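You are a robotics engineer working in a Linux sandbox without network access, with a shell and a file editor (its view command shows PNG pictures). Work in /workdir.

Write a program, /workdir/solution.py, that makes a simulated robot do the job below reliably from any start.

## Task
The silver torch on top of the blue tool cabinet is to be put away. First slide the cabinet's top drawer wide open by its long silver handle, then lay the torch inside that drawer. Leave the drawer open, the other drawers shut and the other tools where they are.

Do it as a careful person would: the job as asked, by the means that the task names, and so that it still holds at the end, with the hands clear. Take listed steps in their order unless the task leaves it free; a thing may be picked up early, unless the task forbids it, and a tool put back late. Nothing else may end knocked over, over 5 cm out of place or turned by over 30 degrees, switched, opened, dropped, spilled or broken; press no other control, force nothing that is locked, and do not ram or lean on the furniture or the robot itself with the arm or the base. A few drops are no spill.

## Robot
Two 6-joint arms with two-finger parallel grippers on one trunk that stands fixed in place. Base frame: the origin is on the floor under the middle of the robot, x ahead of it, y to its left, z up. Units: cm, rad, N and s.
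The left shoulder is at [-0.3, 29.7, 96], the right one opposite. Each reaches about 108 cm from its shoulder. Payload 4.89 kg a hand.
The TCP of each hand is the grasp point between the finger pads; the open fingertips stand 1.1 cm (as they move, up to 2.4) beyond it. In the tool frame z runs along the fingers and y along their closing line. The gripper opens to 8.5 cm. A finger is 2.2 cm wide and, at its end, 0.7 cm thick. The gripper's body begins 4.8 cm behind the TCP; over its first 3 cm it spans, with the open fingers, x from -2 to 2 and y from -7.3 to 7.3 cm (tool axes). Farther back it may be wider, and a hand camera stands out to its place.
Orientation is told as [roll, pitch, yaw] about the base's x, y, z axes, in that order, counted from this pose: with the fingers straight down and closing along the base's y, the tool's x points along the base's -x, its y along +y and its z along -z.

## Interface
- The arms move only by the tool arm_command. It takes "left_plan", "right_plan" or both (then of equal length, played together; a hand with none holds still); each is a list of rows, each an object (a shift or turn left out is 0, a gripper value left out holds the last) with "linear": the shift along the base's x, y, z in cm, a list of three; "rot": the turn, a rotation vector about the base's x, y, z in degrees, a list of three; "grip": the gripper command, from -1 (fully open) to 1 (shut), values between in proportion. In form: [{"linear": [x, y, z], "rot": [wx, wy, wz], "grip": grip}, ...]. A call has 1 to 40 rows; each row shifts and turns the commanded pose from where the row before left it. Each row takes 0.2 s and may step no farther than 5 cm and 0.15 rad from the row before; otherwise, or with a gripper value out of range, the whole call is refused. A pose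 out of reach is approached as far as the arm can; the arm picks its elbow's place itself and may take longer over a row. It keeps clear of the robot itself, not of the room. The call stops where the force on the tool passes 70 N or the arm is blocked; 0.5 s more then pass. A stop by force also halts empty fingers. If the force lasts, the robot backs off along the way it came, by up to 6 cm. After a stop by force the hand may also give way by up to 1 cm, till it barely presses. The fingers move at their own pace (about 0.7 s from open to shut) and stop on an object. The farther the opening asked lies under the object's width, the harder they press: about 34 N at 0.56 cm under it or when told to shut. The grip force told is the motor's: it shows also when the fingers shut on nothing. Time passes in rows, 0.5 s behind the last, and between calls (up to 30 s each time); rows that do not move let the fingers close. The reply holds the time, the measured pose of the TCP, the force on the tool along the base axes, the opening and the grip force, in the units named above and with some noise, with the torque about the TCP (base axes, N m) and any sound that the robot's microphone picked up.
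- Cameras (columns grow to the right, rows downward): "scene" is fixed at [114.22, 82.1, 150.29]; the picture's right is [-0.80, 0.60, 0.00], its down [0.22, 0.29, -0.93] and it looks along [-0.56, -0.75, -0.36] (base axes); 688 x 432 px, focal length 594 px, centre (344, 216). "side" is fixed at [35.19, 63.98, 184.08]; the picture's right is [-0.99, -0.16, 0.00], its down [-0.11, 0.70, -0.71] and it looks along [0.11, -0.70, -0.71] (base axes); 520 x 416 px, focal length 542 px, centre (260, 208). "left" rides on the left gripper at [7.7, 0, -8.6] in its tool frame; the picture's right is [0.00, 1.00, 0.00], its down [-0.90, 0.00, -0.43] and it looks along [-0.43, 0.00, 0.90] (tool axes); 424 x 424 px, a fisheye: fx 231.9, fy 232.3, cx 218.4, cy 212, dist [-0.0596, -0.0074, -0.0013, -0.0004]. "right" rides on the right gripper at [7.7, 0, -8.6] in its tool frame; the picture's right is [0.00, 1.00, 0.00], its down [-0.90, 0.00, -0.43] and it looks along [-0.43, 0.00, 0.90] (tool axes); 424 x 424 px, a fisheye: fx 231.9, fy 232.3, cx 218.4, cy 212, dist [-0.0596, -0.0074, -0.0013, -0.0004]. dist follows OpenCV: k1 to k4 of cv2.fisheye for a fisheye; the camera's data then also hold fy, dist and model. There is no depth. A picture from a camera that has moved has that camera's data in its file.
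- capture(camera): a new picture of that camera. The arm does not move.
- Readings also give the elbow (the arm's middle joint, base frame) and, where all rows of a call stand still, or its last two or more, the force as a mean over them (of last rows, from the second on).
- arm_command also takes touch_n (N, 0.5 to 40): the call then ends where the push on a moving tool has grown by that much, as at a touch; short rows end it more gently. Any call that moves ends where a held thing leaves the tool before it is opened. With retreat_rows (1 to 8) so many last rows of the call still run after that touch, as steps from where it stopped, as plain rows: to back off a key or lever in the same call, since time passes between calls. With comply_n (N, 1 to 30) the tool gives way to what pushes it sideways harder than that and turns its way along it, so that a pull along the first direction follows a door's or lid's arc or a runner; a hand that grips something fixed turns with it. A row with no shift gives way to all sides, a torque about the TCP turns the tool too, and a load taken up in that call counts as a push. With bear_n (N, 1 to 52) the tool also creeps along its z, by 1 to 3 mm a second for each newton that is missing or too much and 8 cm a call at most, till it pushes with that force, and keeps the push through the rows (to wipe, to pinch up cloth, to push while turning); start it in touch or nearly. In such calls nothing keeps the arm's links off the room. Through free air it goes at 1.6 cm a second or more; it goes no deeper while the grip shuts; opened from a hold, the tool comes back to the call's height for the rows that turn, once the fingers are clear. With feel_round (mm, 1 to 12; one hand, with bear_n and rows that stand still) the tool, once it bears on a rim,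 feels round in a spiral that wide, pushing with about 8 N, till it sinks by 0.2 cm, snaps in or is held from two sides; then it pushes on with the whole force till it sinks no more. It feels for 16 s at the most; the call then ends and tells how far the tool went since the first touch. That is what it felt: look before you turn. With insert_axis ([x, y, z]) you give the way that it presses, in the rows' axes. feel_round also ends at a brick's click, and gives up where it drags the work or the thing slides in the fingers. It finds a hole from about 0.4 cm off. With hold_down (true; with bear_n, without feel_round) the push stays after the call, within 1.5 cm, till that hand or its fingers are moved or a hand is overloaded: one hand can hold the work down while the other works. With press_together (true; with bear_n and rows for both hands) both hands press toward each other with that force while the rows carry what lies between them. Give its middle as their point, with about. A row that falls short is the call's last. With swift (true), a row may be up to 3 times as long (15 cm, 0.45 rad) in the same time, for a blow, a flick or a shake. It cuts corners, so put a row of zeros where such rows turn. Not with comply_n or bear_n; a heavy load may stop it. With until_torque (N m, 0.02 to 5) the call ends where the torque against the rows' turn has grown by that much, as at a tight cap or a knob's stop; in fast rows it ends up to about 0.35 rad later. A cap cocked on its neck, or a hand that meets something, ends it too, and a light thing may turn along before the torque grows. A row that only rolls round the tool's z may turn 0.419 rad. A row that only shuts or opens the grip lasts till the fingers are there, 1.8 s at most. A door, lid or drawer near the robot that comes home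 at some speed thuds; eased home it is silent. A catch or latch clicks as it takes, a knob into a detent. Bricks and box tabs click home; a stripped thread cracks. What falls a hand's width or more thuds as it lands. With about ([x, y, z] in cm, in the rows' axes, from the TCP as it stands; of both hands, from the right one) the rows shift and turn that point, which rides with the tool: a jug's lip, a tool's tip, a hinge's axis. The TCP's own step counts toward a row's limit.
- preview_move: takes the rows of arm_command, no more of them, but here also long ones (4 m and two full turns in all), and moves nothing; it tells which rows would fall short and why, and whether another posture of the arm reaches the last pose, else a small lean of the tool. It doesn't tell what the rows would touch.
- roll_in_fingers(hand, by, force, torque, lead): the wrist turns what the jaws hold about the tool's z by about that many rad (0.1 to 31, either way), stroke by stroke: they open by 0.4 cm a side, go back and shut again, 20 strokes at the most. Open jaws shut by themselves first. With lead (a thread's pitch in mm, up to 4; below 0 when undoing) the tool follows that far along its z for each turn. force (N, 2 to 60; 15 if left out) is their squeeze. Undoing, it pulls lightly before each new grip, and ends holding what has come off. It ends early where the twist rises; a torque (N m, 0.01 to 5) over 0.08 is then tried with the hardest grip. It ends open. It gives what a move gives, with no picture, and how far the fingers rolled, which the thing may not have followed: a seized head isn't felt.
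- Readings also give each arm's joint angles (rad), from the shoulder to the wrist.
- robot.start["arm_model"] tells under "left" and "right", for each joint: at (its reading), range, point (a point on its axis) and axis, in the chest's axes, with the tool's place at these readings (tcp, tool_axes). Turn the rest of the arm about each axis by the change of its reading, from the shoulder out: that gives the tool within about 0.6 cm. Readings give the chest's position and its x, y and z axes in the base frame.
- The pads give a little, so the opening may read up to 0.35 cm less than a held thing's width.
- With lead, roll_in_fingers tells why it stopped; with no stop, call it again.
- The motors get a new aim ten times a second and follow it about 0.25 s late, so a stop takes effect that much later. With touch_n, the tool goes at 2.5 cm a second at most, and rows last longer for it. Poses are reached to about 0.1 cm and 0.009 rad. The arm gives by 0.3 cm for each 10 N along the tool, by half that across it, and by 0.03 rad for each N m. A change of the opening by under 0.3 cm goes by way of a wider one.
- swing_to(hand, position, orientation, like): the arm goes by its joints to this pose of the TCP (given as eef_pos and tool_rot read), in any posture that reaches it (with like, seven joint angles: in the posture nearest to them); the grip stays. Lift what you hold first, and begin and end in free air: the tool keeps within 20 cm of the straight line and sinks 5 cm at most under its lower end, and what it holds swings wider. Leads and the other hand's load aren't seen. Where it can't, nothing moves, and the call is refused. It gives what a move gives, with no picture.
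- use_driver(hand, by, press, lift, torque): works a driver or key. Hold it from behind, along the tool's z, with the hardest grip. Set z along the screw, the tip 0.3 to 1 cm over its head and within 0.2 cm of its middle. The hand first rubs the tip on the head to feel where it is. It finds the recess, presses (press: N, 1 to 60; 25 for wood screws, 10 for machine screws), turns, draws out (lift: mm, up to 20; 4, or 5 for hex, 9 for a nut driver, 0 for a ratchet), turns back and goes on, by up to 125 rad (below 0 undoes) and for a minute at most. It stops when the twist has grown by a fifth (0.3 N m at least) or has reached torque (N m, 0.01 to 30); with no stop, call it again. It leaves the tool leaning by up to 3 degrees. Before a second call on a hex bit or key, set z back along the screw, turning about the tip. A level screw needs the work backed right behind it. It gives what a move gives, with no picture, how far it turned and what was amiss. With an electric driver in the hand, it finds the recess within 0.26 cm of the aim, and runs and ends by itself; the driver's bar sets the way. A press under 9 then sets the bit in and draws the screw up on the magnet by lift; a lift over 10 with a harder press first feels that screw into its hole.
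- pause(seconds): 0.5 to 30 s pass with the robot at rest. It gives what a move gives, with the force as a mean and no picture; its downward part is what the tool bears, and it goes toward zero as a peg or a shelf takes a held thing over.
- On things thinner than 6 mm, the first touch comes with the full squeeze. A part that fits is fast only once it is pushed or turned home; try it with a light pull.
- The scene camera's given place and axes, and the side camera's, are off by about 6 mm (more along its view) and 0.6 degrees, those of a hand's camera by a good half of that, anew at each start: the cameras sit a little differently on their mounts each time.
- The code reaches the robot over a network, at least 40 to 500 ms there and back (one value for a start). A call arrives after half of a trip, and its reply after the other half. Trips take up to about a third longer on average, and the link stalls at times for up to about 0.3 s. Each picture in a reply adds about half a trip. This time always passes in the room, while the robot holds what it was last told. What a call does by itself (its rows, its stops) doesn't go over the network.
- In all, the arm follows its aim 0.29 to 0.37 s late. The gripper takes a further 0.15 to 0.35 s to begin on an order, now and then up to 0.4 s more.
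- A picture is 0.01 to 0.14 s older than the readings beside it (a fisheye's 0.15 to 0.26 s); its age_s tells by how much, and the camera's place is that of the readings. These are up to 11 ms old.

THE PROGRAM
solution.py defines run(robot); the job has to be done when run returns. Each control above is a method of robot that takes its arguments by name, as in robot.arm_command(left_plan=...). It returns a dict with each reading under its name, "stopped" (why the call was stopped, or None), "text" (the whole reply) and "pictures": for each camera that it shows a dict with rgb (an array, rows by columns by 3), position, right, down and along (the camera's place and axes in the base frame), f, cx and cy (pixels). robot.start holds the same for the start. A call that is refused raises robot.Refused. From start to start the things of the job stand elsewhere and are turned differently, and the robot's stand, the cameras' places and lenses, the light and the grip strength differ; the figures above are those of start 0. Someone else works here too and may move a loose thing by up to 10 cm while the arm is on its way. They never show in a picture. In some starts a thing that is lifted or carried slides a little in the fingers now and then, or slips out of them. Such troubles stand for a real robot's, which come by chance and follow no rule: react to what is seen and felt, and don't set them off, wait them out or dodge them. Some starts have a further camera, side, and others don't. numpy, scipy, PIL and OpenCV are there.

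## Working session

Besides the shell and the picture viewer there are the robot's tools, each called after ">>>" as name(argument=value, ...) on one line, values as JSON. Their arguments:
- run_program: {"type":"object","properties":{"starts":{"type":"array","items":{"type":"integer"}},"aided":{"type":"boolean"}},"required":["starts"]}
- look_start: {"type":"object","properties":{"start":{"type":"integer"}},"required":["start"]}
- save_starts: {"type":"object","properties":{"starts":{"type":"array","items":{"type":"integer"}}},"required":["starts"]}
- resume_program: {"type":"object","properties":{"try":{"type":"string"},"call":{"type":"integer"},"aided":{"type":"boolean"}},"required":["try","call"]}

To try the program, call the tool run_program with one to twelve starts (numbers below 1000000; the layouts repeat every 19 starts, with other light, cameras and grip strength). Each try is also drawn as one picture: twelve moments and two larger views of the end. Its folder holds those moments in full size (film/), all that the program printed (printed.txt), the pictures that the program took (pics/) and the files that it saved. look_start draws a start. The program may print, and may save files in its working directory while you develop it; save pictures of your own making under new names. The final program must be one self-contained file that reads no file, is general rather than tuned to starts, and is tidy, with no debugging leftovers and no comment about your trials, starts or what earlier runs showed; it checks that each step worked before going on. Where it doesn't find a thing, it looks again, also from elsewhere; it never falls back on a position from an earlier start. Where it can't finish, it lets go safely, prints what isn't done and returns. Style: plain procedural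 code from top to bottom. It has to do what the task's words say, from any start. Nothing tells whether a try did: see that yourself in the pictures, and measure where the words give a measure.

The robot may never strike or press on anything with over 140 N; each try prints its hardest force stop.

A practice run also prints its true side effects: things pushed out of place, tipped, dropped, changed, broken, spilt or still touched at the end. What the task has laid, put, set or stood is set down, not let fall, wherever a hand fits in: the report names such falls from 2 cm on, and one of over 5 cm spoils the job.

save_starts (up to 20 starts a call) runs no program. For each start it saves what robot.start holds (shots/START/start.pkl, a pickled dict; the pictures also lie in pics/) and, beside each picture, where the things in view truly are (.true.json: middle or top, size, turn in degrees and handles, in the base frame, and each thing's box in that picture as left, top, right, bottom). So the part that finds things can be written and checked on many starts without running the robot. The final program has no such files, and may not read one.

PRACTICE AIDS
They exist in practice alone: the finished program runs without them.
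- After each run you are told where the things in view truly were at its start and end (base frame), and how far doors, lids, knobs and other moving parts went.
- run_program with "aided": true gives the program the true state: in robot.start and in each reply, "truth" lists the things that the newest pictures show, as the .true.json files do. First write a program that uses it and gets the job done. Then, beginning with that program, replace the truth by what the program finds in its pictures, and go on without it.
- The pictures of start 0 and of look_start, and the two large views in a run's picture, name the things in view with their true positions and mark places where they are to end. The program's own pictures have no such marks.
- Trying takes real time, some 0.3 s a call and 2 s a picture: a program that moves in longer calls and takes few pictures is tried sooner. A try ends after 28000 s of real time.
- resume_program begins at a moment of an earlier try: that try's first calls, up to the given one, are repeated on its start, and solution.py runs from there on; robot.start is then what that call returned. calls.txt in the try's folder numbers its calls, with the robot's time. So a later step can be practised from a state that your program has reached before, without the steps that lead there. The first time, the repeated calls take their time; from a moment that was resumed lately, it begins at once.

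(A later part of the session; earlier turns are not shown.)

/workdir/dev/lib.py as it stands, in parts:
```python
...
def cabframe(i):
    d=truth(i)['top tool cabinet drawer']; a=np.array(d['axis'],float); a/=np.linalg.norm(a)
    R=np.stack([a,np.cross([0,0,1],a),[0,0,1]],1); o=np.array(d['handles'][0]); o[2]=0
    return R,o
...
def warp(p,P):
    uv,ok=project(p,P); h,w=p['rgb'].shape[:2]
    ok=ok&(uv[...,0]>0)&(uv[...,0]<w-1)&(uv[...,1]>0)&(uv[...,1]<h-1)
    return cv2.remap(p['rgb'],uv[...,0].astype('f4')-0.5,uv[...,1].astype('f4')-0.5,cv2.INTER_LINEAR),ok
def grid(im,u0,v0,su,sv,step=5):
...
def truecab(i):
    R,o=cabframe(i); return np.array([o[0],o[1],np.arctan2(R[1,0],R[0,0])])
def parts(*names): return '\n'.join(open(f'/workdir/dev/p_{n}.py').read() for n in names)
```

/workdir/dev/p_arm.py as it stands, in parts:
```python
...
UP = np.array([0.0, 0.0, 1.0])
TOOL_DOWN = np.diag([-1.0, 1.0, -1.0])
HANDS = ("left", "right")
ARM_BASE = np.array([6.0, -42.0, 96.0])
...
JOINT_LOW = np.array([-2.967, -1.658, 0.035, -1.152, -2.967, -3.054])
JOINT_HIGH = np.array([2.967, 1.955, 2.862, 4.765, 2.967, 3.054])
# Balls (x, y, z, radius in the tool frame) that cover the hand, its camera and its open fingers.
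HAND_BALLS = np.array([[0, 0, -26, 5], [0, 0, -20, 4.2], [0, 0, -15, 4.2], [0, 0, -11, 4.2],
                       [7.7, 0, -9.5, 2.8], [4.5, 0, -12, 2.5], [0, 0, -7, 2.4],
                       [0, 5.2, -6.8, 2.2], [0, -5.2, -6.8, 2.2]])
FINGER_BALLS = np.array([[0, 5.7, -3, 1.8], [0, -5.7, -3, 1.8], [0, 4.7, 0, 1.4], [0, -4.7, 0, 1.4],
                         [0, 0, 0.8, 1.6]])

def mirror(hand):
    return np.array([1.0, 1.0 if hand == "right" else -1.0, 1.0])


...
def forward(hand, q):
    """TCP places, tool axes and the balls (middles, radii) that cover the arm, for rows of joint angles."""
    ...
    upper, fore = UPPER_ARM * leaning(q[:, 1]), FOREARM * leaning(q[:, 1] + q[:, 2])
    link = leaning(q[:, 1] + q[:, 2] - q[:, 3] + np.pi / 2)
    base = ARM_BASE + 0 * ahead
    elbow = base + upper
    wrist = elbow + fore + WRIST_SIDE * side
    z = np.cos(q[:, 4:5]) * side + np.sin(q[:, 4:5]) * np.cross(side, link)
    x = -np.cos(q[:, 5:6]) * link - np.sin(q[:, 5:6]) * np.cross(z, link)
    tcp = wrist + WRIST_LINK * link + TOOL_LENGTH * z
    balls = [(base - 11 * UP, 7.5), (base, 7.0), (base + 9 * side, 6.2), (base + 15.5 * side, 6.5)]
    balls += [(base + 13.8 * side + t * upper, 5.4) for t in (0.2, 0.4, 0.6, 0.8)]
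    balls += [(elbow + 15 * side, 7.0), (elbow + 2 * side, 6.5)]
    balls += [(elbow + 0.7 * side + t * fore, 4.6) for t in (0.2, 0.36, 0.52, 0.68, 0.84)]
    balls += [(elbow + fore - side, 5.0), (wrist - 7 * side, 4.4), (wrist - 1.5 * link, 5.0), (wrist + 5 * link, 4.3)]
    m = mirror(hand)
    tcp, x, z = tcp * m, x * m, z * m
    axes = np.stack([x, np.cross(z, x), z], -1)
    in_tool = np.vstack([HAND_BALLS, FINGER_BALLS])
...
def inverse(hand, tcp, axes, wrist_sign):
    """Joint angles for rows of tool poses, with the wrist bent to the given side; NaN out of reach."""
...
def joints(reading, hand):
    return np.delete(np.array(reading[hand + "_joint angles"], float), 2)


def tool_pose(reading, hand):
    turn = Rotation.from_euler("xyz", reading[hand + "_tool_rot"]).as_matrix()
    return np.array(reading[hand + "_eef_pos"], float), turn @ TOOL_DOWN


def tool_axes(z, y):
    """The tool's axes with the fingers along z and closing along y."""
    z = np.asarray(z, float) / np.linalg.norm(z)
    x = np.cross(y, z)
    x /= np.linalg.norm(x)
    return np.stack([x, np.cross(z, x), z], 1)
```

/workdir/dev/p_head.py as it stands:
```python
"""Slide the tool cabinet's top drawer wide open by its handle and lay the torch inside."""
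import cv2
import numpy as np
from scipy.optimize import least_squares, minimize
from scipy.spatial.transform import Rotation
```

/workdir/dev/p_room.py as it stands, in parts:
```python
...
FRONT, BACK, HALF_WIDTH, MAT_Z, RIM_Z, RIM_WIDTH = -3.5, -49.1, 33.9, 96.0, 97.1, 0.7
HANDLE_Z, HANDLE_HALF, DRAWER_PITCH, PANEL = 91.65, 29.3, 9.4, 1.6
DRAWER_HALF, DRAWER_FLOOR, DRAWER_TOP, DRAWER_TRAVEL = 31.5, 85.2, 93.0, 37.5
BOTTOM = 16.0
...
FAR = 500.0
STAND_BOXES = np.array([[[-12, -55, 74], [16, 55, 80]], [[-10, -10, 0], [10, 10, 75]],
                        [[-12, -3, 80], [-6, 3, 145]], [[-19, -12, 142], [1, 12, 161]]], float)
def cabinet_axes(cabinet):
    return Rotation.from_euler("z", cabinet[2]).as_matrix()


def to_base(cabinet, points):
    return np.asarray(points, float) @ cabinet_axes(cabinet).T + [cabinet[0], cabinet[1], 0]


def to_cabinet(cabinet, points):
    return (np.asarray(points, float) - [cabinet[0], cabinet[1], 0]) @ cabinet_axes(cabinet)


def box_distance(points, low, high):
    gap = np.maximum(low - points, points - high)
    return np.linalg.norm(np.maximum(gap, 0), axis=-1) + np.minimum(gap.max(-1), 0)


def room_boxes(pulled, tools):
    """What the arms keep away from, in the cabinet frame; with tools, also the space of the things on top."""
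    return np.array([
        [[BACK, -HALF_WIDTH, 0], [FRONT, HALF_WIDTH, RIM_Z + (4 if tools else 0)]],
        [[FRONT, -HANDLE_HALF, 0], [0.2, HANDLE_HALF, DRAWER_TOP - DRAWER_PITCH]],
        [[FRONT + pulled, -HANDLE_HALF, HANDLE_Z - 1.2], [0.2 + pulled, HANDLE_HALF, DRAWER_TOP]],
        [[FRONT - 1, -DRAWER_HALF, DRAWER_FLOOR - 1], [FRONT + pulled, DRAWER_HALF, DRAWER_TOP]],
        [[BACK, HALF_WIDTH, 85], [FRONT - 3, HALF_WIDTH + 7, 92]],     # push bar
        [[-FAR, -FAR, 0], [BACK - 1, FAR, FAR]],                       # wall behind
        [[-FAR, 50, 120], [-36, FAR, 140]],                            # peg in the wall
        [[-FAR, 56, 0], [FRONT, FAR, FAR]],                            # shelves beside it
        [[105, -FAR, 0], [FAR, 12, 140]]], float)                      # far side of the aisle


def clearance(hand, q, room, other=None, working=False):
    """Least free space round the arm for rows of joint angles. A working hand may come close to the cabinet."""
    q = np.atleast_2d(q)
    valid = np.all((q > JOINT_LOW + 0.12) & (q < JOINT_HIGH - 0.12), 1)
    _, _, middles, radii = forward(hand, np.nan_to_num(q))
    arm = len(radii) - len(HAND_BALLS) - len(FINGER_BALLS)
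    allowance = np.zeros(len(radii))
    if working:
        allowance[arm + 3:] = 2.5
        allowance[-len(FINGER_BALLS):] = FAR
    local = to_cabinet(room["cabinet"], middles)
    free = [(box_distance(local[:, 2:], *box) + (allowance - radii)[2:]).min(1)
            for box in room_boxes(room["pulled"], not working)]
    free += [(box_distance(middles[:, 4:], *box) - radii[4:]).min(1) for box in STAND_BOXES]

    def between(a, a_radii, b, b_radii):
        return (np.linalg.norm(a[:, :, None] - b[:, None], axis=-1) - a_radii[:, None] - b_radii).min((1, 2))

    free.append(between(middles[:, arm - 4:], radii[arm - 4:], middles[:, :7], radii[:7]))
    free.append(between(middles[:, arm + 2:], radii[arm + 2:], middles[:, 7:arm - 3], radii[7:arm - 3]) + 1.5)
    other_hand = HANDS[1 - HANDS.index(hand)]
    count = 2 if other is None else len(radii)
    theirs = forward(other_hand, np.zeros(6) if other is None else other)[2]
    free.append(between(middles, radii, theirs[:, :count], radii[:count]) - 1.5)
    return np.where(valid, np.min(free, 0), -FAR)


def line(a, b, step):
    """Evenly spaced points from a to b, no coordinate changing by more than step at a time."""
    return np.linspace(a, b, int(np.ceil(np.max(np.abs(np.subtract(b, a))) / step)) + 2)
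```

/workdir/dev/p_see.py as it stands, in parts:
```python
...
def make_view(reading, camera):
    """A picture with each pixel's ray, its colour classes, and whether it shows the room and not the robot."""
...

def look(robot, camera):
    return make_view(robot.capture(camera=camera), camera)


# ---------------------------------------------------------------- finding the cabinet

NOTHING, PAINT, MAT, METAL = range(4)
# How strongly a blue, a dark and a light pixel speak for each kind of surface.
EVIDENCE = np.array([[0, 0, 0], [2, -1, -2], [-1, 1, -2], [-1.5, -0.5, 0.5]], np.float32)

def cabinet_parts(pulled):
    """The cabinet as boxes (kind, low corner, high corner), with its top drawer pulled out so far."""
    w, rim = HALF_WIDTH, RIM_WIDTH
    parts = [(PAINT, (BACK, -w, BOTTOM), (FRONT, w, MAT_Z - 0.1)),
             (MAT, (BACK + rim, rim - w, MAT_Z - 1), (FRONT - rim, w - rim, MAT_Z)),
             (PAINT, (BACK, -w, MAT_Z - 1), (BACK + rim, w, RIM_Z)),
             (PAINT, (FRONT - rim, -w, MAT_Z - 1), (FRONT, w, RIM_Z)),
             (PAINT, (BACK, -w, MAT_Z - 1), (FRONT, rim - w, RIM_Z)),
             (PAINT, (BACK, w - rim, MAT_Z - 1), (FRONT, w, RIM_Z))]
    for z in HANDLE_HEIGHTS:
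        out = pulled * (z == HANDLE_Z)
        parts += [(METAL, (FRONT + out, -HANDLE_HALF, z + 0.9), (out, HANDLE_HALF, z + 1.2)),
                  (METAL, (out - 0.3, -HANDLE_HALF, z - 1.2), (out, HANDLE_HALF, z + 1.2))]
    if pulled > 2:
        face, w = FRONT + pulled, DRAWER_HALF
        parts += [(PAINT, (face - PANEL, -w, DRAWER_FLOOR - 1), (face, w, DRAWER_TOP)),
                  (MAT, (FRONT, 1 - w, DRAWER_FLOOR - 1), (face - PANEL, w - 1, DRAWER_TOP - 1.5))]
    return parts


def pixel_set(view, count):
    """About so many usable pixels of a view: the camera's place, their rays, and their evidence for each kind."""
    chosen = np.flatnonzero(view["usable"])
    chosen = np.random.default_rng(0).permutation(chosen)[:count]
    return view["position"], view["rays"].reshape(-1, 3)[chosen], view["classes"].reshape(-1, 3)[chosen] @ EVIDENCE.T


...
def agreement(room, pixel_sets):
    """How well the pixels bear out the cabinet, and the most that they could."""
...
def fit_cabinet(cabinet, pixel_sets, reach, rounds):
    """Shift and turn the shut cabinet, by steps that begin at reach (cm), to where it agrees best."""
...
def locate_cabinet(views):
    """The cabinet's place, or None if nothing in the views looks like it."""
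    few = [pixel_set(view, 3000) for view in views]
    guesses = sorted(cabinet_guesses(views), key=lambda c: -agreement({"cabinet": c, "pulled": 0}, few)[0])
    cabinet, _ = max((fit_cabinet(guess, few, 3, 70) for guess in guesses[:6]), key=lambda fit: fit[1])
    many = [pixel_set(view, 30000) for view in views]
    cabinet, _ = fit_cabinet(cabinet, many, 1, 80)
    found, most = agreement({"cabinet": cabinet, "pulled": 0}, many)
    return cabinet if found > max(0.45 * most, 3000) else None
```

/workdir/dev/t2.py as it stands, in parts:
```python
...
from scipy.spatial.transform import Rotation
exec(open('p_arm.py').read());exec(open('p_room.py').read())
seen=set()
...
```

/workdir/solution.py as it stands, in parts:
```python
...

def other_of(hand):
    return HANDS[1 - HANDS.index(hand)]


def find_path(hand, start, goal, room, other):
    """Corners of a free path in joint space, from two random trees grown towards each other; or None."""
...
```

```bash
cd /workdir/dev; python3 - <<'E'
s=open('p_room.py').read()
old=s[s.index('def clearance('):s.index('def line(')]
new='''def gap_between(a, a_radii, b, b_radii):
    """Least gap between two sets of balls, row by row."""
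    return (np.linalg.norm(a[:, :, None] - b[:, None], axis=-1) - a_radii[:, None] - b_radii).min((1, 2))


def clearance(hand, q, room, other=None, working=False):
    """Least free space round the arm for rows of joint angles. The fingers of a working hand are left out."""
    q = np.atleast_2d(q)
    valid = np.all((q > JOINT_LOW + 0.12) & (q < JOINT_HIGH - 0.12), 1)
    _, _, middles, radii = forward(hand, np.nan_to_num(q))
    wrist = len(radii) - len(HAND_BALLS) - len(FINGER_BALLS)
    last = len(radii) - working * len(FINGER_BALLS)
    local = to_cabinet(room["cabinet"], middles[:, 2:last])
    free = [(box_distance(local, *box) - radii[2:last]).min(1) for box in room_boxes(room["pulled"], not working)]
    free += [(box_distance(middles[:, 4:], *box) - radii[4:]).min(1) for box in STAND_BOXES]
    free.append(gap_between(middles[:, wrist - 4:], radii[wrist - 4:], middles[:, :7], radii[:7]))
    free.append(gap_between(middles[:, wrist + 2:], radii[wrist + 2:], middles[:, 7:wrist - 3], radii[7:wrist - 3]))
    count = 2 if other is None else len(radii)
    theirs = forward(other_of(hand), np.zeros(6) if other is None else other)[2]
    free.append(gap_between(middles, radii, theirs[:, :count], radii[:count]) - 1.5)
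    return np.where(valid, np.min(free, 0), -FAR)


'''
s=s.replace(old,new)
open('p_room.py','w').write(s)
s=open('p_arm.py').read()
s=s.replace('''def mirror(hand):''','''def other_of(hand):
    return HANDS[1 - HANDS.index(hand)]


def mirror(hand):''')
open('p_arm.py','w').write(s)
s=open('p_see.py').read()
s=s.replace('''def look(robot, camera):
    return make_view(robot.capture(camera=camera), camera)


''','')
s=s.replace("many = [pixel_set(view, 30000) for view in views]",'many = [pixel_set(view, 30000 if view.get("model") == "fisheye" else 10000) for view in views]').replace("max(0.45 * most, 3000)","max(0.25 * most, 2500)")
open('p_see.py','w').write(s)
E
cat > p_move.py <<'E'
# ---------------------------------------------------------------- planning moves


def find_path(hand, start, goal, room, other):
    """Corners of a free path in joint space, from two random trees grown towards each other; or None."""
    ends = clearance(hand, [start, goal], room, other)

    def free(a, b):
        q = line(a, b, 0.03)
        needed = np.full(len(q), 4.0)
        for end, free_there in zip((start, goal), ends):
            needed = np.minimum(needed, free_there - 0.4 + 6 * np.abs(q - end).max(1))
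        return bool(np.all(clearance(hand, q, room, other) > needed))

    if free(start, goal):
        return [start, goal]
    random = np.random.default_rng(0)
    low, high = np.minimum(start, goal) - 0.7, np.maximum(start, goal) + 0.7
    low[2] = max(low[2], 0.35)
    trees = [[[start]], [[goal]]]
    for turn in range(3000):
        mine, theirs = trees[turn % 2], trees[1 - turn % 2]
        aim = random.uniform(low, high)
        branch = min(mine, key=lambda b: np.linalg.norm(b[-1] - aim))
        step = aim - branch[-1]
        new = branch[-1] + step * min(1, random.uniform(0.1, 0.9) / np.linalg.norm(step))
        if abs(new[4]) < 0.1 or not free(branch[-1], new):
            continue
        mine.append(branch + [new])
        facing = min(theirs, key=lambda b: np.linalg.norm(b[-1] - new))
        if free(new, facing[-1]):
            path = (mine[-1] + facing[::-1])[::1 if turn % 2 == 0 else -1]
            break
    else:
        return None
    for _ in range(2):
        path = [q for a, b in zip(path, path[1:]) for q in waypoints(a, b, 0.3)[:-1]] + [path[-1]]
        corners, at = [path[0]], 0
        while at < len(path) - 1:
            at = next((k for k in range(len(path) - 1, at + 1, -1) if free(path[at], path[k])), at + 1)
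            corners.append(path[at])
        path = corners[::-1]
    return path


def waypoints(a, b, step):
    """Stops along a straight line in joint space, none of them where the wrist is stretched straight."""
    points = line(a, b, step)
    keep = np.abs(points[:, 4]) > 0.08
    keep[[0, -1]] = True
    return points[keep]


def pose_line(poses, step=4.0):
    """Tool places and axes along straight moves through the poses."""
    places, axes = [poses[0][0][None]], [poses[0][1][None]]
    for (a, a_axes), (b, b_axes) in zip(poses, poses[1:]):
        turn = Rotation.from_matrix(b_axes @ a_axes.T).as_rotvec()
        share = line(0, 1, 1 / max(np.linalg.norm(b - a) / step, np.linalg.norm(turn) / 0.2, 0.5))[1:, None]
        places.append(a + share * (b - a))
        axes.append(Rotation.from_rotvec(share * turn).as_matrix() @ a_axes)
    return np.concatenate(places), np.concatenate(axes)


def awkwardness(q):
    """A penalty for a run of postures that is out of reach, jumps, or comes near a straight wrist or elbow."""
    if not np.isfinite(q).all() or np.abs(np.diff(q, axis=0)).max(initial=0) > 0.6:
        return FAR
    return 10 * max(0, 0.45 - np.abs(np.sin(q[:, 4])).min()) + 10 * max(0, 0.55 - q[:, 2].min())


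def rest_postures():
    """Postures with the hand raised and pointing down."""
    return np.array([[pan, lift, fore - lift, fore, np.pi / 2, pan] for pan in np.arange(-1.0, 1.25, 0.2)
                     for lift in (-0.7, -0.4, -0.1) for fore in (0.7, 1.0, 1.3)])


def resting_place(hand, now, room, busy, stay=True):
    """A posture for an idle arm, clear of the room and of the other arm's postures; and its free space."""
    options = np.vstack([now, rest_postures()]) if stay else rest_postures()
    free = clearance(hand, options, room)
    _, _, middles, radii = forward(hand, options)
    for theirs in forward(other_of(hand), busy)[2]:
        free = np.minimum(free, gap_between(middles, radii, theirs[None], radii) - 1.5)
    best = np.argmax(np.minimum(free, 6) - 0.6 * np.abs(options - now) @ [1, 1, 1, 0.3, 0.3, 0.1])
    return options[best], free[best]


# ---------------------------------------------------------------- moving
# A job is a dict with the robot, its latest reading and the room as far as it is known.


def pose_of(job, hand):
    return tool_pose(job["reading"], hand)


def joints_of(job, hand):
    return joints(job["reading"], hand)


def look(job, camera):
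    if camera in HANDS:
        job["reading"] = job["robot"].pause(seconds=0.5)
    return make_view(job["robot"].capture(camera=camera), camera)


def play(job, hand, rows, **options):
    """Run the rows, in several calls if they are many. Tells whether they were stopped."""
    for first in range(0, len(rows), 40):
        job["reading"] = job["robot"].arm_command(**{hand + "_plan": rows[first:first + 40]}, **options)
        if job["reading"]["stopped"]:
            return True
    return False


def move(job, hand, place, axes=None, step=2.0, **options):
    """Move the tool in a straight line, by step (cm) a row. Tells whether it got there."""
    start, start_axes = pose_of(job, hand)
    shift = place - start
    turn = np.zeros(3) if axes is None else Rotation.from_matrix(axes @ start_axes.T).as_rotvec()
    count = int(np.ceil(max(1, np.linalg.norm(shift) / step, np.linalg.norm(turn) / 0.08)))
    row = {"linear": (shift / count).tolist(), "rot": np.degrees(turn / count).tolist()}
    stopped = play(job, hand, [row] * count, **options)
    return not stopped and np.linalg.norm(pose_of(job, hand)[0] - place) < 1.0


def set_fingers(job, hand, width):
    """Open or shut the fingers to a width (cm); returns the opening that they reach."""
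    play(job, hand, [{"grip": float(np.clip(1 - 2 * width / FULL_OPENING, -1, 1))}])
    return job["reading"][hand + "_opening"]


def swing(job, hand, q):
    """Go to a nearby posture by the joints. Tells whether the arm got there."""
    tcp, axes, _, _ = forward(hand, q)
    turn = Rotation.from_matrix(axes[0] @ TOOL_DOWN).as_euler("xyz")
    try:
        job["reading"] = job["robot"].swing_to(hand=hand, position=tcp[0].tolist(), orientation=turn.tolist(),
                                               like=np.insert(q, 2, 0.0).tolist())
    except job["robot"].Refused as refusal:
        print("DBG refused", refusal)
        return False
    return not job["reading"]["stopped"] and np.abs(joints_of(job, hand) - q).max() < 0.15


def travel(job, hand, goal):
    """Take the empty hand through free air to a posture."""
    for step in (0.8, 0.4, 0.2):
        start = joints_of(job, hand)
        if np.abs(start - goal).max() < 0.01:
            return
        path = find_path(hand, start, goal, job["room"], joints_of(job, other_of(hand)))
        print("DBG travel", hand, None if path is None else np.round(path, 2).tolist())
        if path and all(swing(job, hand, q) for a, b in zip(path, path[1:]) for q in waypoints(a, b, step)[1:]):
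            return
    raise RuntimeError(f"the {hand} arm found no free way")


def make_way(job, hand, postures, room=None):
    """Take the other arm out of the way of this arm's postures, if it is in it."""
    idle = other_of(hand)
    busy = np.vstack([joints_of(job, hand), postures])
    travel(job, idle, resting_place(idle, joints_of(job, idle), room or job["room"], busy)[0])


def viewpoint(job, target, distance, hands, avoid=()):
    """The hand and posture that best show a point from above, from a side other than those to avoid."""
    best = (-np.inf, None, None)
    for hand in hands:
        towards = (ARM_BASE * mirror(hand) - target) * [1, 1, 0]
        towards /= np.linalg.norm(towards)
        leans, spins = (grid.ravel() for grid in np.meshgrid(np.radians([0, 10, 20, 30, 40]), np.arange(12) * np.pi / 6))
        axes = (Rotation.from_rotvec(np.outer(leans, np.cross(UP, towards))) * Rotation.from_euler("z", spins)
                * Rotation.from_euler("y", CAMERA_SIGHT)).as_matrix() @ TOOL_DOWN
        cameras = target + distance * (np.outer(np.cos(leans), UP) + np.outer(np.sin(leans), towards))
        q = inverse(hand, cameras - axes @ CAMERA_PLACE, axes, 1)
        score = np.minimum(clearance(hand, q, job["room"]), 7) - 6 * leans - [awkwardness(p[None]) for p in q]
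        score -= 0.5 * np.nan_to_num(np.abs(q - joints_of(job, hand))) @ [2, 2, 1, 1, 1, 1]
        for seen in avoid:
            score -= 5 * np.maximum(0, axes[:, :, 1] @ seen)
        score[clearance(hand, q, job["room"]) < 3] = -np.inf
        if score.max() > best[0]:
            best = (score.max(), hand, q[score.argmax()])
    return best[1:]


def look_at(job, spot, distance, hands=HANDS, avoid=()):
    """Bring a hand's camera over a spot of the cabinet frame and take a view."""
    hand, q = viewpoint(job, to_base(job["room"]["cabinet"], spot), distance, hands, avoid)
    if hand is None:
        raise RuntimeError("no hand can reach a place to look from")
    make_way(job, hand, q)
    travel(job, hand, q)
    if job["reading"][hand + "_opening"] < FULL_OPENING - 0.5:
        set_fingers(job, hand, FULL_OPENING)
    return look(job, hand)

E
python3 - <<'E'
s=open('/workdir/dev/p_arm.py').read()
s=s.replace("# Balls (x, y, z","FULL_OPENING = 8.5\nCAMERA_PLACE = np.array([7.7, 0.0, -8.6])\nCAMERA_SIGHT = 0.3      # angle between the fingers and the middle of the camera's free view\n# Balls (x, y, z")
open('/workdir/dev/p_arm.py','w').write(s)
E
cat > p_drawer.py <<'E'
# ---------------------------------------------------------------- the drawer


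def find_cabinet(job):
    """Find the cabinet in all cameras, then place it exactly with a hand's camera from above."""
    cameras = list(job["reading"]["pictures"])
    views = [make_view(job["reading"], camera) for camera in cameras]
    cabinet = locate_cabinet(views)
    for turn in (0.7, -1.4):
        if cabinet is None:
            for hand in HANDS:
                place, axes = pose_of(job, hand)
                move(job, hand, place + 5 * UP, Rotation.from_euler("z", turn).as_matrix() @ axes, touch_n=15)
            views += [look(job, camera) for camera in cameras]
            cabinet = locate_cabinet(views)
    if cabinet is None:
        raise RuntimeError("the cabinet was not found")
    job["room"] = {"cabinet": cabinet, "pulled": 0.0}
    print("DBG coarse", cabinet)
    close = []
    for _ in range(3):
        close.append(look_at(job, [-14, 0, MAT_Z], 42, avoid=[view["right"] for view in close]))
        pixels = [pixel_set(view, 60000) for view in close]
        cabinet = fit_cabinet(fit_cabinet(cabinet, pixels, 2, 60)[0], pixels, 0.5, 60)[0]
        job["room"]["cabinet"] = cabinet
        found, most = agreement(job["room"], pixels)
        print("DBG fine", cabinet, found, found / most)
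        if len(close) > 1 and found > 0.3 * most:
            return
    raise RuntimeError("what was taken for the cabinet does not look like it from close by")


def handle_pose(cabinet, grip, out, back=0.0):
    """The level tool on the handle's lip when that stands out so far, or drawn back along the fingers."""
    fingers = np.array([-np.cos(grip["slant"]), np.sin(grip["slant"]), 0])
    place = np.array([out, grip["along"], HANDLE_Z]) - back * fingers
    return to_base(cabinet, place), cabinet_axes(cabinet) @ tool_axes(fingers, grip["side"] * UP)


def plan_pull(job):
    """Choose hand, posture, spot on the handle and slant of the fingers for the roomiest whole pull."""
    cabinet, pulled = job["room"]["cabinet"], job["room"]["pulled"]
    wide = {"cabinet": cabinet, "pulled": DRAWER_TRAVEL}
    stages = [(pulled, 9.0)] + [(out, 0.0) for out in line(pulled, DRAWER_TRAVEL, 5.0)] + [(DRAWER_TRAVEL, 4.0)]
    options = []
    for hand, wrist, side, slant, along in product(HANDS, (1, -1), (1, -1), np.radians(np.arange(-70, 71, 10)),
                                                   np.arange(-25.0, 26, 5)):
        grip = {"hand": hand, "wrist": wrist, "side": side, "slant": slant, "along": along}
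        if abs(along + 4 * np.sin(slant)) > 24:     # the fingertips stay on the rail, away from the lock
            continue
        poses = [handle_pose(cabinet, grip, *stage) for stage in stages]
        q = inverse(hand, np.array([pose[0] for pose in poses]), poses[0][1], wrist)
        cost = awkwardness(q) + 1.2 * slant ** 2 + abs(along) / 50
        if cost < 6:
            free = min(clearance(hand, q[:2], job["room"], working=True).min(),
                       clearance(hand, q[-2:], wide, working=True).min(),
                       clearance(hand, q, {"cabinet": cabinet, "pulled": 0}, working=True).min())
            options.append((min(free, 3.5) - cost, free, cost, dict(grip, postures=q)))
    best = (-np.inf, None)
    for score, free, cost, grip in sorted(options, key=lambda option: -option[0])[:80]:
        if score > best[0] and free > 0.5:
            idle = other_of(grip["hand"])
            free = min(free, resting_place(idle, joints_of(job, idle), wide, grip["postures"])[1])
            if free > 0.5 and min(free, 3.5) - cost > best[0]:
                best = (min(free, 3.5) - cost, grip)
                print("DBG pull", round(free, 1), round(cost, 1), {k: v for k, v in grip.items() if k != "postures"})
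    if best[1] is None:
        raise RuntimeError("no arm has room to pull the drawer")
    return best[1]


def take_handle(job, grip):
    """Feel for the handle's lip with shut fingers, then pinch the rail. Returns how far the lip stands out."""
    hand, cabinet, out = grip["hand"], job["room"]["cabinet"], job["room"]["pulled"]
    slant = abs(grip["slant"])
    tip = 2.4 * np.cos(slant) + 1.1 * np.sin(slant)
    set_fingers(job, hand, 0)
    move(job, hand, *handle_pose(cabinet, grip, out + tip + 2.0))
    missed = move(job, hand, *handle_pose(cabinet, grip, out + tip - 2.0), step=0.25, touch_n=3)
    felt = to_cabinet(cabinet, pose_of(job, hand)[0])[0] - tip
    print("DBG felt", felt, missed)
    move(job, hand, *handle_pose(cabinet, grip, felt, 6.0))
    if missed or abs(felt - out) > 1.9:
        return None
    set_fingers(job, hand, 5.5)
    move(job, hand, *handle_pose(cabinet, grip, felt), step=0.5, touch_n=8)
    if 1.7 < set_fingers(job, hand, 0) < 3.2:
        return felt
    leave_handle(job, hand)
    return None


def leave_handle(job, hand):
    set_fingers(job, hand, 5.5)
    place, axes = pose_of(job, hand)
    move(job, hand, place - 4.0 * axes[:, 2], step=1.0)


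def pull(job, hand, out):
    """Draw the held handle out, easing the drawer against its stop. Returns how far it then stands out."""
    outward = cabinet_axes(job["room"]["cabinet"])[:, 0]
    start = pose_of(job, hand)[0] - out * outward
    stages = [(out + 2, 0.25, {}), (DRAWER_TRAVEL / 2, 1.0, {}), (DRAWER_TRAVEL - 2.5, 1.0, {}),
              (DRAWER_TRAVEL + 1, 0.25, {"touch_n": 7})]
    for aim, step, options in stages:
        if aim > out:
            move(job, hand, pose_of(job, hand)[0] + (aim - out) * outward, step=step, comply_n=8, **options)
            out = (pose_of(job, hand)[0] - start) @ outward
            print("DBG pulled", out, job["reading"]["stopped"], job["reading"][hand + "_ft_force"], job["reading"][hand + "_opening"], job["reading"][hand + "_finger_force"])
            if out < aim - 1.5 or job["reading"][hand + "_opening"] < 1.5:
                break
    return min(out, DRAWER_TRAVEL)


def measure_drawer(job, view):
    """How far the top drawer stands out in a view from above it."""
    pixels = [pixel_set(view, 20000)]
    outs = np.arange(0, DRAWER_TRAVEL + 2, 0.25)
    scores = [agreement({"cabinet": job["room"]["cabinet"], "pulled": out}, pixels)[0] for out in outs]
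    return outs[int(np.argmax(scores))]


def open_drawer(job):
    room = job["room"]
    for _ in range(4):
        grip = plan_pull(job)
        hand = grip["hand"]
        make_way(job, hand, grip["postures"], dict(room, pulled=DRAWER_TRAVEL))
        travel(job, hand, grip["postures"][0])
        out = take_handle(job, grip)
        if out is not None:
            room["pulled"] = pull(job, hand, out)
            leave_handle(job, hand)
        travel(job, hand, resting_place(hand, joints_of(job, hand), room, joints_of(job, other_of(hand)), False)[0])
        seen = measure_drawer(job, look_at(job, [max(room["pulled"] - 17, 5), 5, DRAWER_TOP], 42))
        print("DBG seen", seen, room["pulled"])
        if abs(seen - room["pulled"]) > 2:
            room["pulled"] = seen
        if room["pulled"] > DRAWER_TRAVEL - 4:
            return
    raise RuntimeError(f"the drawer came out by only {room['pulled']:.0f} cm")

E
sed -i 's/^import cv2/from itertools import product\n\nimport cv2/' p_head.py
cat > x2.py <<'E'
import pickle
_look=look; _n=[0]
def look(job,camera):
    if camera in HANDS: job["reading"] = job["robot"].pause(seconds=0.5)
    r=job["robot"].capture(camera=camera); _n[0]+=1
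    pickle.dump((camera,r,job.get('room'),job['robot'].start.get('truth')),open(f'view{_n[0]:02d}.pkl','wb'))
    job['truth']=r.get('truth')
    return make_view(r,camera)
def run(robot):
    job=dict(robot=robot,reading=robot.start)
    find_cabinet(job)
    open_drawer(job)
    room=job['room'];cab=room['cabinet']
    v=look_at(job,[-26,12,MAT_Z],38)
    t=[t for t in job['truth'] if t['name']=='torch'][0]; p=to_cabinet(cab,t['centre'])
    v=look_at(job,p,26)
    v=look_at(job,p,20,avoid=[v['right']])
E
cat p_head.py p_arm.py p_room.py p_see.py p_move.py p_drawer.py x2.py > ../solution.py
cat > sim.py <<'E'
# offline kinematic stand-in to test the planners
from lib import *
import sys
exec(parts('head','arm','room','see','move','drawer'))
class Rob:
    Refused=KeyError
def setq(job,hand,q):
    t,a,_,_=forward(hand,q); r=job['reading']; r[hand+'_joint angles']=np.insert(q,2,0); r[hand+'_eef_pos']=t[0]; r[hand+'_tool_rot']=Rotation.from_matrix(a[0]@TOOL_DOWN).as_euler('xyz')
def swing(job,hand,q): setq(job,hand,q); return True
def look(job,c): return dict(right=pose_of(job,c)[1][:,1],hand=c)
def set_fingers(job,h,w): return w
if __name__=='__main__':
  for i in map(int,sys.argv[1:]):
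    t=time.time();print('=====',i)
    job=dict(robot=Rob,reading=start(i),room=dict(cabinet=truecab(i),pulled=0.))
    v=look_at(job,[-14,0,MAT_Z],42); v=look_at(job,[-14,0,MAT_Z],42,avoid=[v['right']])
    g=plan_pull(job);h=g['hand']; make_way(job,h,g['postures'],dict(job['room'],pulled=37.5)); travel(job,h,g['postures'][0])
    setq(job,h,g['postures'][-1]); job['room']['pulled']=37.5
    travel(job,h,resting_place(h,joints_of(job,h),job['room'],joints_of(job,other_of(h)),False)[0])
    look_at(job,[20,5,DRAWER_TOP],42); look_at(job,[-26,12,MAT_Z],38)
    print(round(time.time()-t,1))
E
python3 sim.py 0 10 12 14 17 2>&1 | sed 's/np.float64//g; s/DBG //' | cut -c1-230
```

```text
===== 0
travel right [[0.03, -0.11, 1.43, 1.32, 1.57, 0.03], [0.3, 0.49, 0.73, 1.46, 1.86, -1.8]]
travel right [[0.3, 0.49, 0.73, 1.46, 1.86, -1.8], [0.09, 0.47, 0.73, 1.48, 1.45, 2.72]]
pull 4.0 0.4 {'hand': 'left', 'wrist': -1, 'side': 1, 'slant': (-0.3490658503988659), 'along': (-15.0)}
travel left [[0.48, -0.13, 1.39, 1.26, 1.57, 0.48], [0.18, 0.53, 1.8, 0.95, -0.95, 1.57], [0.23, 0.59, 1.83, 0.86, -1.36, 1.57]]
travel left [[-0.62, 0.11, 2.66, 1.2, -0.51, 1.57], [-0.73, 0.38, 2.59, 1.89, -0.8, 1.31], [-0.6, -0.1, 1.4, 1.3, 1.57, -0.6]]
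travel right [[0.09, 0.47, 0.73, 1.48, 1.45, 2.72], [0.46, 0.1, 1.3, 1.65, 1.41, 2.58]]
travel right [[0.46, 0.1, 1.3, 1.65, 1.41, 2.58], [0.08, 0.57, 0.64, 1.35, 1.84, -2.04]]
7.4
===== 10
travel left [[-0.75, -0.55, 1.59, 1.04, 1.57, -0.75], [-0.61, -0.57, 1.55, 1.18, 1.5, -0.85], [-0.49, -0.53, 1.52, 1.24, 1.63, -1.06], [-0.23, 0.36, 0.85, 1.27, 1.86, -1.81]]
travel left [[-0.23, 0.36, 0.85, 1.27, 1.86, -1.81], [-0.61, 0.33, 0.86, 1.16, 1.27, 1.48]]
pull 2.7 1.1 {'hand': 'right', 'wrist': -1, 'side': -1, 'slant': (-0.6981317007977318), 'along': (25.0)}
travel left [[-0.61, 0.33, 0.86, 1.16, 1.27, 1.48], [-0.13, -0.09, 0.84, 0.97, 1.37, 1.58], [0.48, -0.45, 1.19, 0.77, 1.56, 1.23], [1.0, -0.7, 1.4, 0.7, 1.57, 1.0]]
travel right [[0.75, 0.2, 1.16, 1.36, 1.57, 0.75], [0.9, 0.67, 1.68, 0.78, -1.77, 1.57]]
travel right [[1.51, 0.65, 1.72, 0.8, -2.39, 1.57], [1.51, 0.57, 1.71, 0.87, -2.32, 1.55], [1.08, 0.25, 2.02, 1.43, -1.14, 1.03], [1.0, -0.1, 1.4, 1.3, 1.57, 1.0]]
travel right [[1.0, -0.1, 1.4, 1.3, 1.57, 1.0], [0.84, 0.51, 0.98, 1.41, 1.64, 1.95], [1.04, 0.74, 0.49, 1.66, 1.38, 2.65]]
travel right [[1.04, 0.74, 0.49, 1.66, 1.38, 2.65], [0.84, 0.36, 0.73, 1.22, 1.44, 1.95], [0.8, -0.1, 0.8, 0.7, 1.57, 0.8]]
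travel left [[1.0, -0.7, 1.4, 0.7, 1.57, 1.0], [0.91, -0.6, 1.34, 0.76, 1.59, 0.73], [-0.06, 0.52, 0.74, 1.43, 1.82, -2.17]]
8.5
===== 12
travel right [[-0.38, -0.37, 1.49, 1.12, 1.57, -0.38], [-0.53, 0.21, 1.02, 1.23, 1.87, -1.57]]
travel right [[-0.53, 0.21, 1.02, 1.23, 1.87, -1.57], [-0.95, 0.21, 0.99, 1.07, 1.3, 1.13]]
pull 4.3 0.3 {'hand': 'left', 'wrist': -1, 'side': 1, 'slant': (-0.17453292519943295), 'along': (15.0)}
travel right [[-0.95, 0.21, 0.99, 1.07, 1.3, 1.13], [-0.2, -0.1, 1.1, 1.0, 1.57, -0.2]]
travel left [[0.67, 0.1, 1.27, 1.37, 1.57, 0.67], [0.96, 0.95, 1.13, 0.51, -1.14, 1.57]]
travel left [[0.51, 0.46, 2.09, 0.98, -0.68, 1.57], [0.44, 0.54, 2.25, 1.76, -0.92, 1.62], [0.6, -0.4, 1.7, 1.3, 1.57, 0.6]]
travel right [[-0.2, -0.1, 1.1, 1.0, 1.57, -0.2], [-0.11, 0.19, 1.04, 0.94, 1.6, -0.11]]
Traceback (most recent call last):
  File "/workdir/dev/sim.py", line 20, in <module>
    look_at(job,[20,5,DRAWER_TOP],42); look_at(job,[-26,12,MAT_Z],38)
                                       ~~~~~~~^^^^^^^^^^^^^^^^^^^^^^^
  File "<string>", line 541, in look_at
RuntimeError: no hand can reach a place to look from
```

```bash
cd /workdir/dev; cat > m4.py <<'E'
from lib import *
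R,o=cabframe(7)
def pic(n):
    p=json.load(open(f'../runs/003_start7/pics/{n}.json')); p={k:(np.array(v) if isinstance(v,list) else v) for k,v in p.items()}; p['rgb']=np.array(Image.open(f'../runs/003_start7/pics/{n}.png').convert('RGB')); return p
g=lambda a:255*(a/255.)**.6
im=Image.new('RGB',(1500,760))
X,Z=np.meshgrid(np.arange(-12,43,.075),np.arange(102,78,-.075))
im.paste(grid(g(warp(pic('052_scene'),np.stack([X,0*X+30,Z],-1)@R.T+o)[0]),-12,102,.075,-.075,2),(0,0))
im.paste(grid(g(warp(pic('051_right'),np.stack([X,0*X+30,Z],-1)@R.T+o)[0]),-12,102,.075,-.075,2),(750,0))
Y,X=np.meshgrid(np.arange(-36,38,.1),np.arange(-4,40,.1))
im.paste(grid(g(warp(pic('051_right'),np.stack([X,Y,0*X+91.5],-1)@R.T+o)[0]),-36,-4,.1,.1,2),(750,320))
im.paste(grid(g(warp(pic('053_side'),np.stack([X,Y,0*X+91.5],-1)@R.T+o)[0]),-36,-4,.1,.1,2),(0,320))
im.save('z.png')
E
python3 m4.py
```

```text
(no output)
```

View /workdir/dev/z.png

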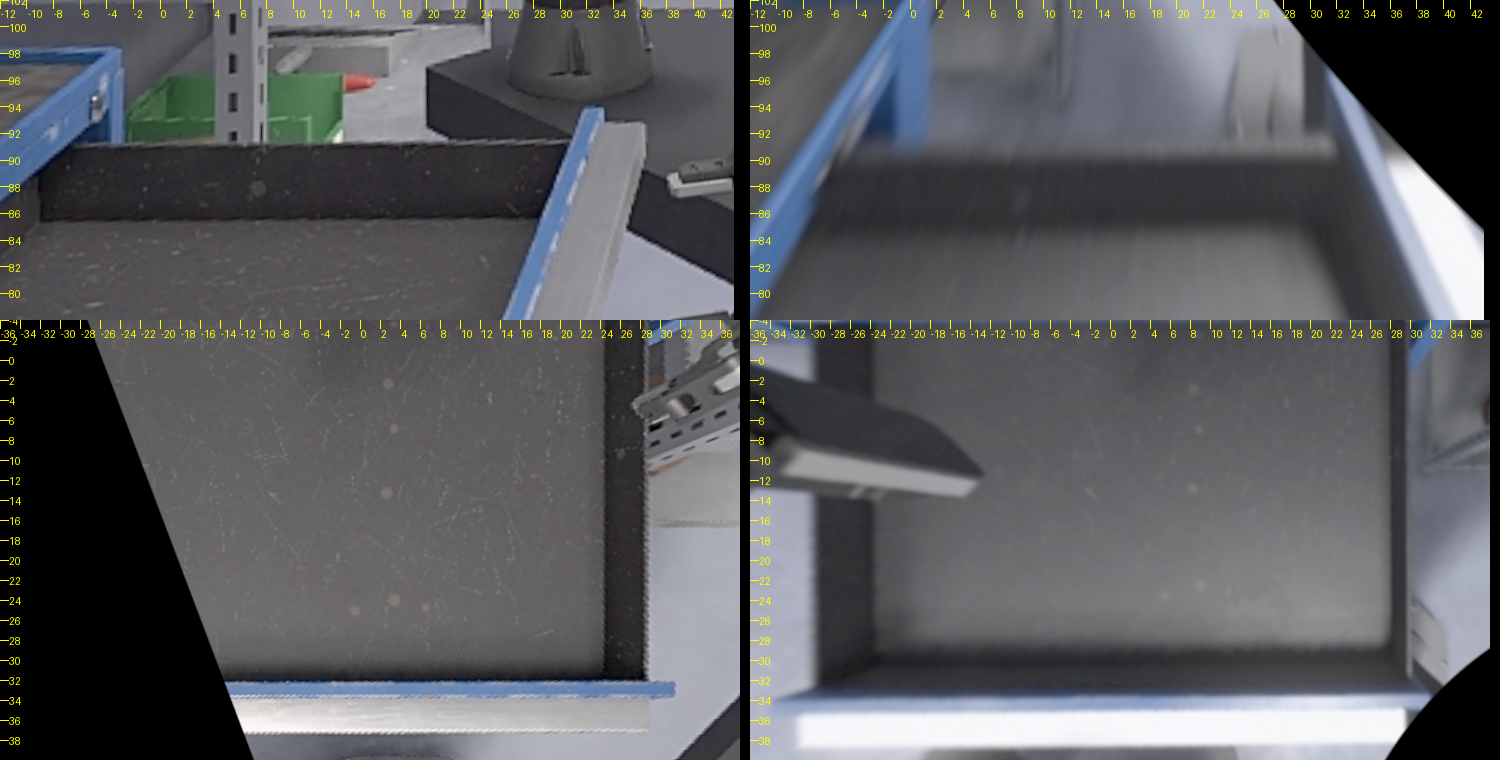

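```bash
cd /workdir/dev; python3 - <<'E'
s=open('p_room.py').read()
s=s.replace("91.65, 29.3, 9.4, 1.6","91.65, 29.3, 9.4, 1.3")
s=s.replace("DRAWER_HALF, DRAWER_FLOOR, DRAWER_TOP, DRAWER_TRAVEL = 31.5, 85.2, 93.0, 37.5","DRAWER_HALF, DRAWER_FLOOR, DRAWER_TOP, DRAWER_TRAVEL = 32.0, 85.2, 93.1, 37.5\nTRAY_HALF, TRAY_TOP = 30.3, 91.0")
s=s.replace("""        [[FRONT - 1, -DRAWER_HALF, DRAWER_FLOOR - 1], [FRONT + pulled, DRAWER_HALF, DRAWER_TOP]],
""","""        [[FRONT + pulled - PANEL, -DRAWER_HALF, DRAWER_FLOOR - 1], [FRONT + pulled, DRAWER_HALF, DRAWER_TOP]],
        [[FRONT - 1, -TRAY_HALF, DRAWER_FLOOR - 1], [FRONT + pulled, TRAY_HALF, DRAWER_FLOOR if working else TRAY_TOP]],
        [[FRONT - 1, -TRAY_HALF, DRAWER_FLOOR], [FRONT + pulled, 0.4 - TRAY_HALF, TRAY_TOP]],
        [[FRONT - 1, TRAY_HALF - 0.4, DRAWER_FLOOR], [FRONT + pulled, TRAY_HALF, TRAY_TOP]],
""").replace("def room_boxes(pulled, tools):","def room_boxes(pulled, working):").replace("(4 if tools else 0)","(0 if working else 4)").replace('room_boxes(room["pulled"], not working)','room_boxes(room["pulled"], working)')
s=s.replace("; with tools, also the space of the things on top.","; unless working, also where things may lie.")
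open('p_room.py','w').write(s)
s=open('p_arm.py').read()
s=s.replace("(base + 9 * side, 6.2), (base + 15.5 * side, 6.5)","(base + 9 * side, 6.0), (base + 15.7 * side, 6.0)")
open('p_arm.py','w').write(s)
s=open('p_see.py').read()
s=s.replace("""        face, w = FRONT + pulled, DRAWER_HALF
        parts += [(PAINT, (face - PANEL, -w, DRAWER_FLOOR - 1), (face, w, DRAWER_TOP)),
                  (MAT, (FRONT, 1 - w, DRAWER_FLOOR - 1), (face - PANEL, w - 1, DRAWER_TOP - 1.5))]
""","""        face = FRONT + pulled
        parts += [(PAINT, (face - PANEL, -DRAWER_HALF, DRAWER_FLOOR - 1), (face, DRAWER_HALF, DRAWER_TOP)),
                  (TRAY, (FRONT, -TRAY_HALF, DRAWER_FLOOR - 1), (face - PANEL, TRAY_HALF, TRAY_TOP))]
""").replace("NOTHING, PAINT, MAT, METAL = range(4)","NOTHING, PAINT, MAT, METAL, TRAY = range(5)").replace("[-1.5, -0.5, 0.5]]","[-1.5, -1, 0.5], [-1, 0.7, -0.3]]")
open('p_see.py','w').write(s)
s=open('p_move.py').read()
old=s[s.index('def viewpoint('):s.index('def look_at(')]
new='''def viewpoint(job, target, distance, hands, avoid=()):
    """The hand and posture that best show a point from above, turned away from the views to avoid."""
    tilts = [(0.0, 0.0)] + list(product((0.2, 0.4, 0.6, 0.8), np.arange(8) * np.pi / 4))
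    lean, towards, spin, scale = np.array([(*tilt, *rest) for tilt in tilts
                                           for rest in product(np.arange(12) * np.pi / 6, (1.0, 0.8))]).T
    leaning = Rotation.from_rotvec(np.stack([lean * np.cos(towards), lean * np.sin(towards), 0 * lean], 1))
    axes = (leaning * Rotation.from_euler("z", spin) * Rotation.from_euler("y", CAMERA_SIGHT)).as_matrix() @ TOOL_DOWN
    places = target + distance * scale[:, None] * leaning.apply(UP) - axes @ CAMERA_PLACE
    best = (-np.inf, None, None)
    for hand in hands:
        q = inverse(hand, places, axes, 1)
        free = clearance(hand, q, job["room"])
        score = np.minimum(free, 6) - 6 * lean + 8 * scale - [awkwardness(posture[None]) for posture in q]
        score -= np.nan_to_num(np.abs(q - joints_of(job, hand))) @ [1, 1, 0.5, 0.5, 0.5, 0.5]
        for view in avoid:
            score -= 8 * np.maximum(0, axes[:, :, 1] @ view["right"])
        score[free < 2] = -np.inf
        if score.max() > best[0]:
            best = (score.max(), hand, q[score.argmax()])
    return best[1:]


'''
s=s.replace(old,new)
open('p_move.py','w').write(s)
s=open('p_drawer.py').read()
s=s.replace('avoid=[view["right"] for view in close]','avoid=close')
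open('p_drawer.py','w').write(s)
E
sed -i "s/avoid=\[v\['right'\]\]/avoid=[v]/" sim.py x2.py
python3 sim.py 12 14 17 2>&1 | sed 's/np.float64//g; s/DBG //' | cut -c1-200; cat p_head.py p_arm.py p_room.py p_see.py p_move.py p_drawer.py x2.py > ../solution.py
```

```text
===== 12
travel right [[-0.38, -0.37, 1.49, 1.12, 1.57, -0.38], [-0.53, 0.21, 1.02, 1.23, 1.87, -1.57]]
travel right [[-0.53, 0.21, 1.02, 1.23, 1.87, -1.57], [-0.95, 0.21, 0.99, 1.07, 1.3, 1.13]]
pull 4.3 0.3 {'hand': 'left', 'wrist': -1, 'side': 1, 'slant': (-0.17453292519943295), 'along': (15.0)}
travel right [[-0.95, 0.21, 0.99, 1.07, 1.3, 1.13], [-0.4, -0.1, 1.1, 1.0, 1.57, -0.4]]
travel left [[0.67, 0.1, 1.27, 1.37, 1.57, 0.67], [0.72, 0.34, 1.26, 1.17, 0.8, 0.99], [0.96, 0.95, 1.13, 0.51, -1.14, 1.57]]
travel left [[0.51, 0.46, 2.09, 0.98, -0.68, 1.57], [0.44, 0.54, 2.25, 1.76, -0.92, 1.62], [0.6, -0.4, 1.7, 1.3, 1.57, 0.6]]
travel right [[-0.4, -0.1, 1.1, 1.0, 1.57, -0.4], [-0.11, 0.2, 1.04, 0.94, 1.6, -0.11]]
travel right [[-0.11, 0.2, 1.04, 0.94, 1.6, -0.11], [-0.67, 0.24, 1.13, 1.23, 2.05, -1.15]]
10.0
===== 14
travel left [[-0.68, -0.19, 1.51, 1.32, 1.57, -0.68], [-0.26, 0.32, 0.94, 1.47, 1.78, -2.38]]
travel left [[-0.26, 0.32, 0.94, 1.47, 1.78, -2.38], [-0.54, 0.28, 0.97, 1.4, 1.31, 2.09]]
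pull 2.8 1.1 {'hand': 'right', 'wrist': -1, 'side': -1, 'slant': (-0.6981317007977318), 'along': (25.0)}
travel left [[-0.54, 0.28, 0.97, 1.4, 1.31, 2.09], [0.14, -0.18, 1.01, 0.98, 1.68, 1.44], [0.52, -0.15, 0.92, 0.76, 1.68, 1.05], [0.8, -0.1, 0.8, 0.7, 1.57, 0.8]]
travel right [[0.7, 0.15, 1.12, 1.27, 1.57, 0.7], [0.83, 0.71, 1.61, 0.75, -1.7, 1.57]]
travel right [[1.42, 0.64, 1.74, 0.81, -2.29, 1.57], [1.39, 0.59, 1.75, 0.84, -2.14, 1.55], [0.9, -0.06, 1.76, 1.2, 0.34, 1.16], [0.8, -0.4, 1.7, 1.3, 1.57, 0.8]]
travel left [[0.8, -0.1, 0.8, 0.7, 1.57, 0.8], [-0.28, -0.24, 1.52, 1.21, 1.86, -1.32]]
travel left [[-0.28, -0.24, 1.52, 1.21, 1.86, -1.32], [-0.12, 0.52, 0.77, 1.56, 1.69, -2.76]]
9.5
===== 17
travel left [[0.13, -0.03, 1.43, 1.4, 1.57, 0.13], [-0.09, 0.37, 0.84, 1.34, 1.3, 2.02]]
travel left [[-0.09, 0.37, 0.84, 1.34, 1.3, 2.02], [0.18, 0.36, 0.88, 1.47, 1.76, -2.46]]
pull 2.8 1.5 {'hand': 'right', 'wrist': 1, 'side': 1, 'slant': (-0.6981317007977318), 'along': (-15.0)}
travel right [[0.22, 0.06, 1.39, 1.45, 1.57, 0.22], [0.17, 1.25, 0.53, 0.2, 0.53, -1.57]]
travel right [[-0.29, 1.01, 1.01, 0.45, 0.98, -1.57], [-0.2, -0.1, 1.1, 1.0, 1.57, -0.2]]
travel left [[0.18, 0.36, 0.88, 1.47, 1.76, -2.46], [0.5, 0.54, 0.82, 1.82, 1.66, -2.65]]
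travel left [[0.5, 0.54, 0.82, 1.82, 1.66, -2.65], [-0.02, 0.59, 0.65, 1.5, 1.71, -2.65]]
8.2
```

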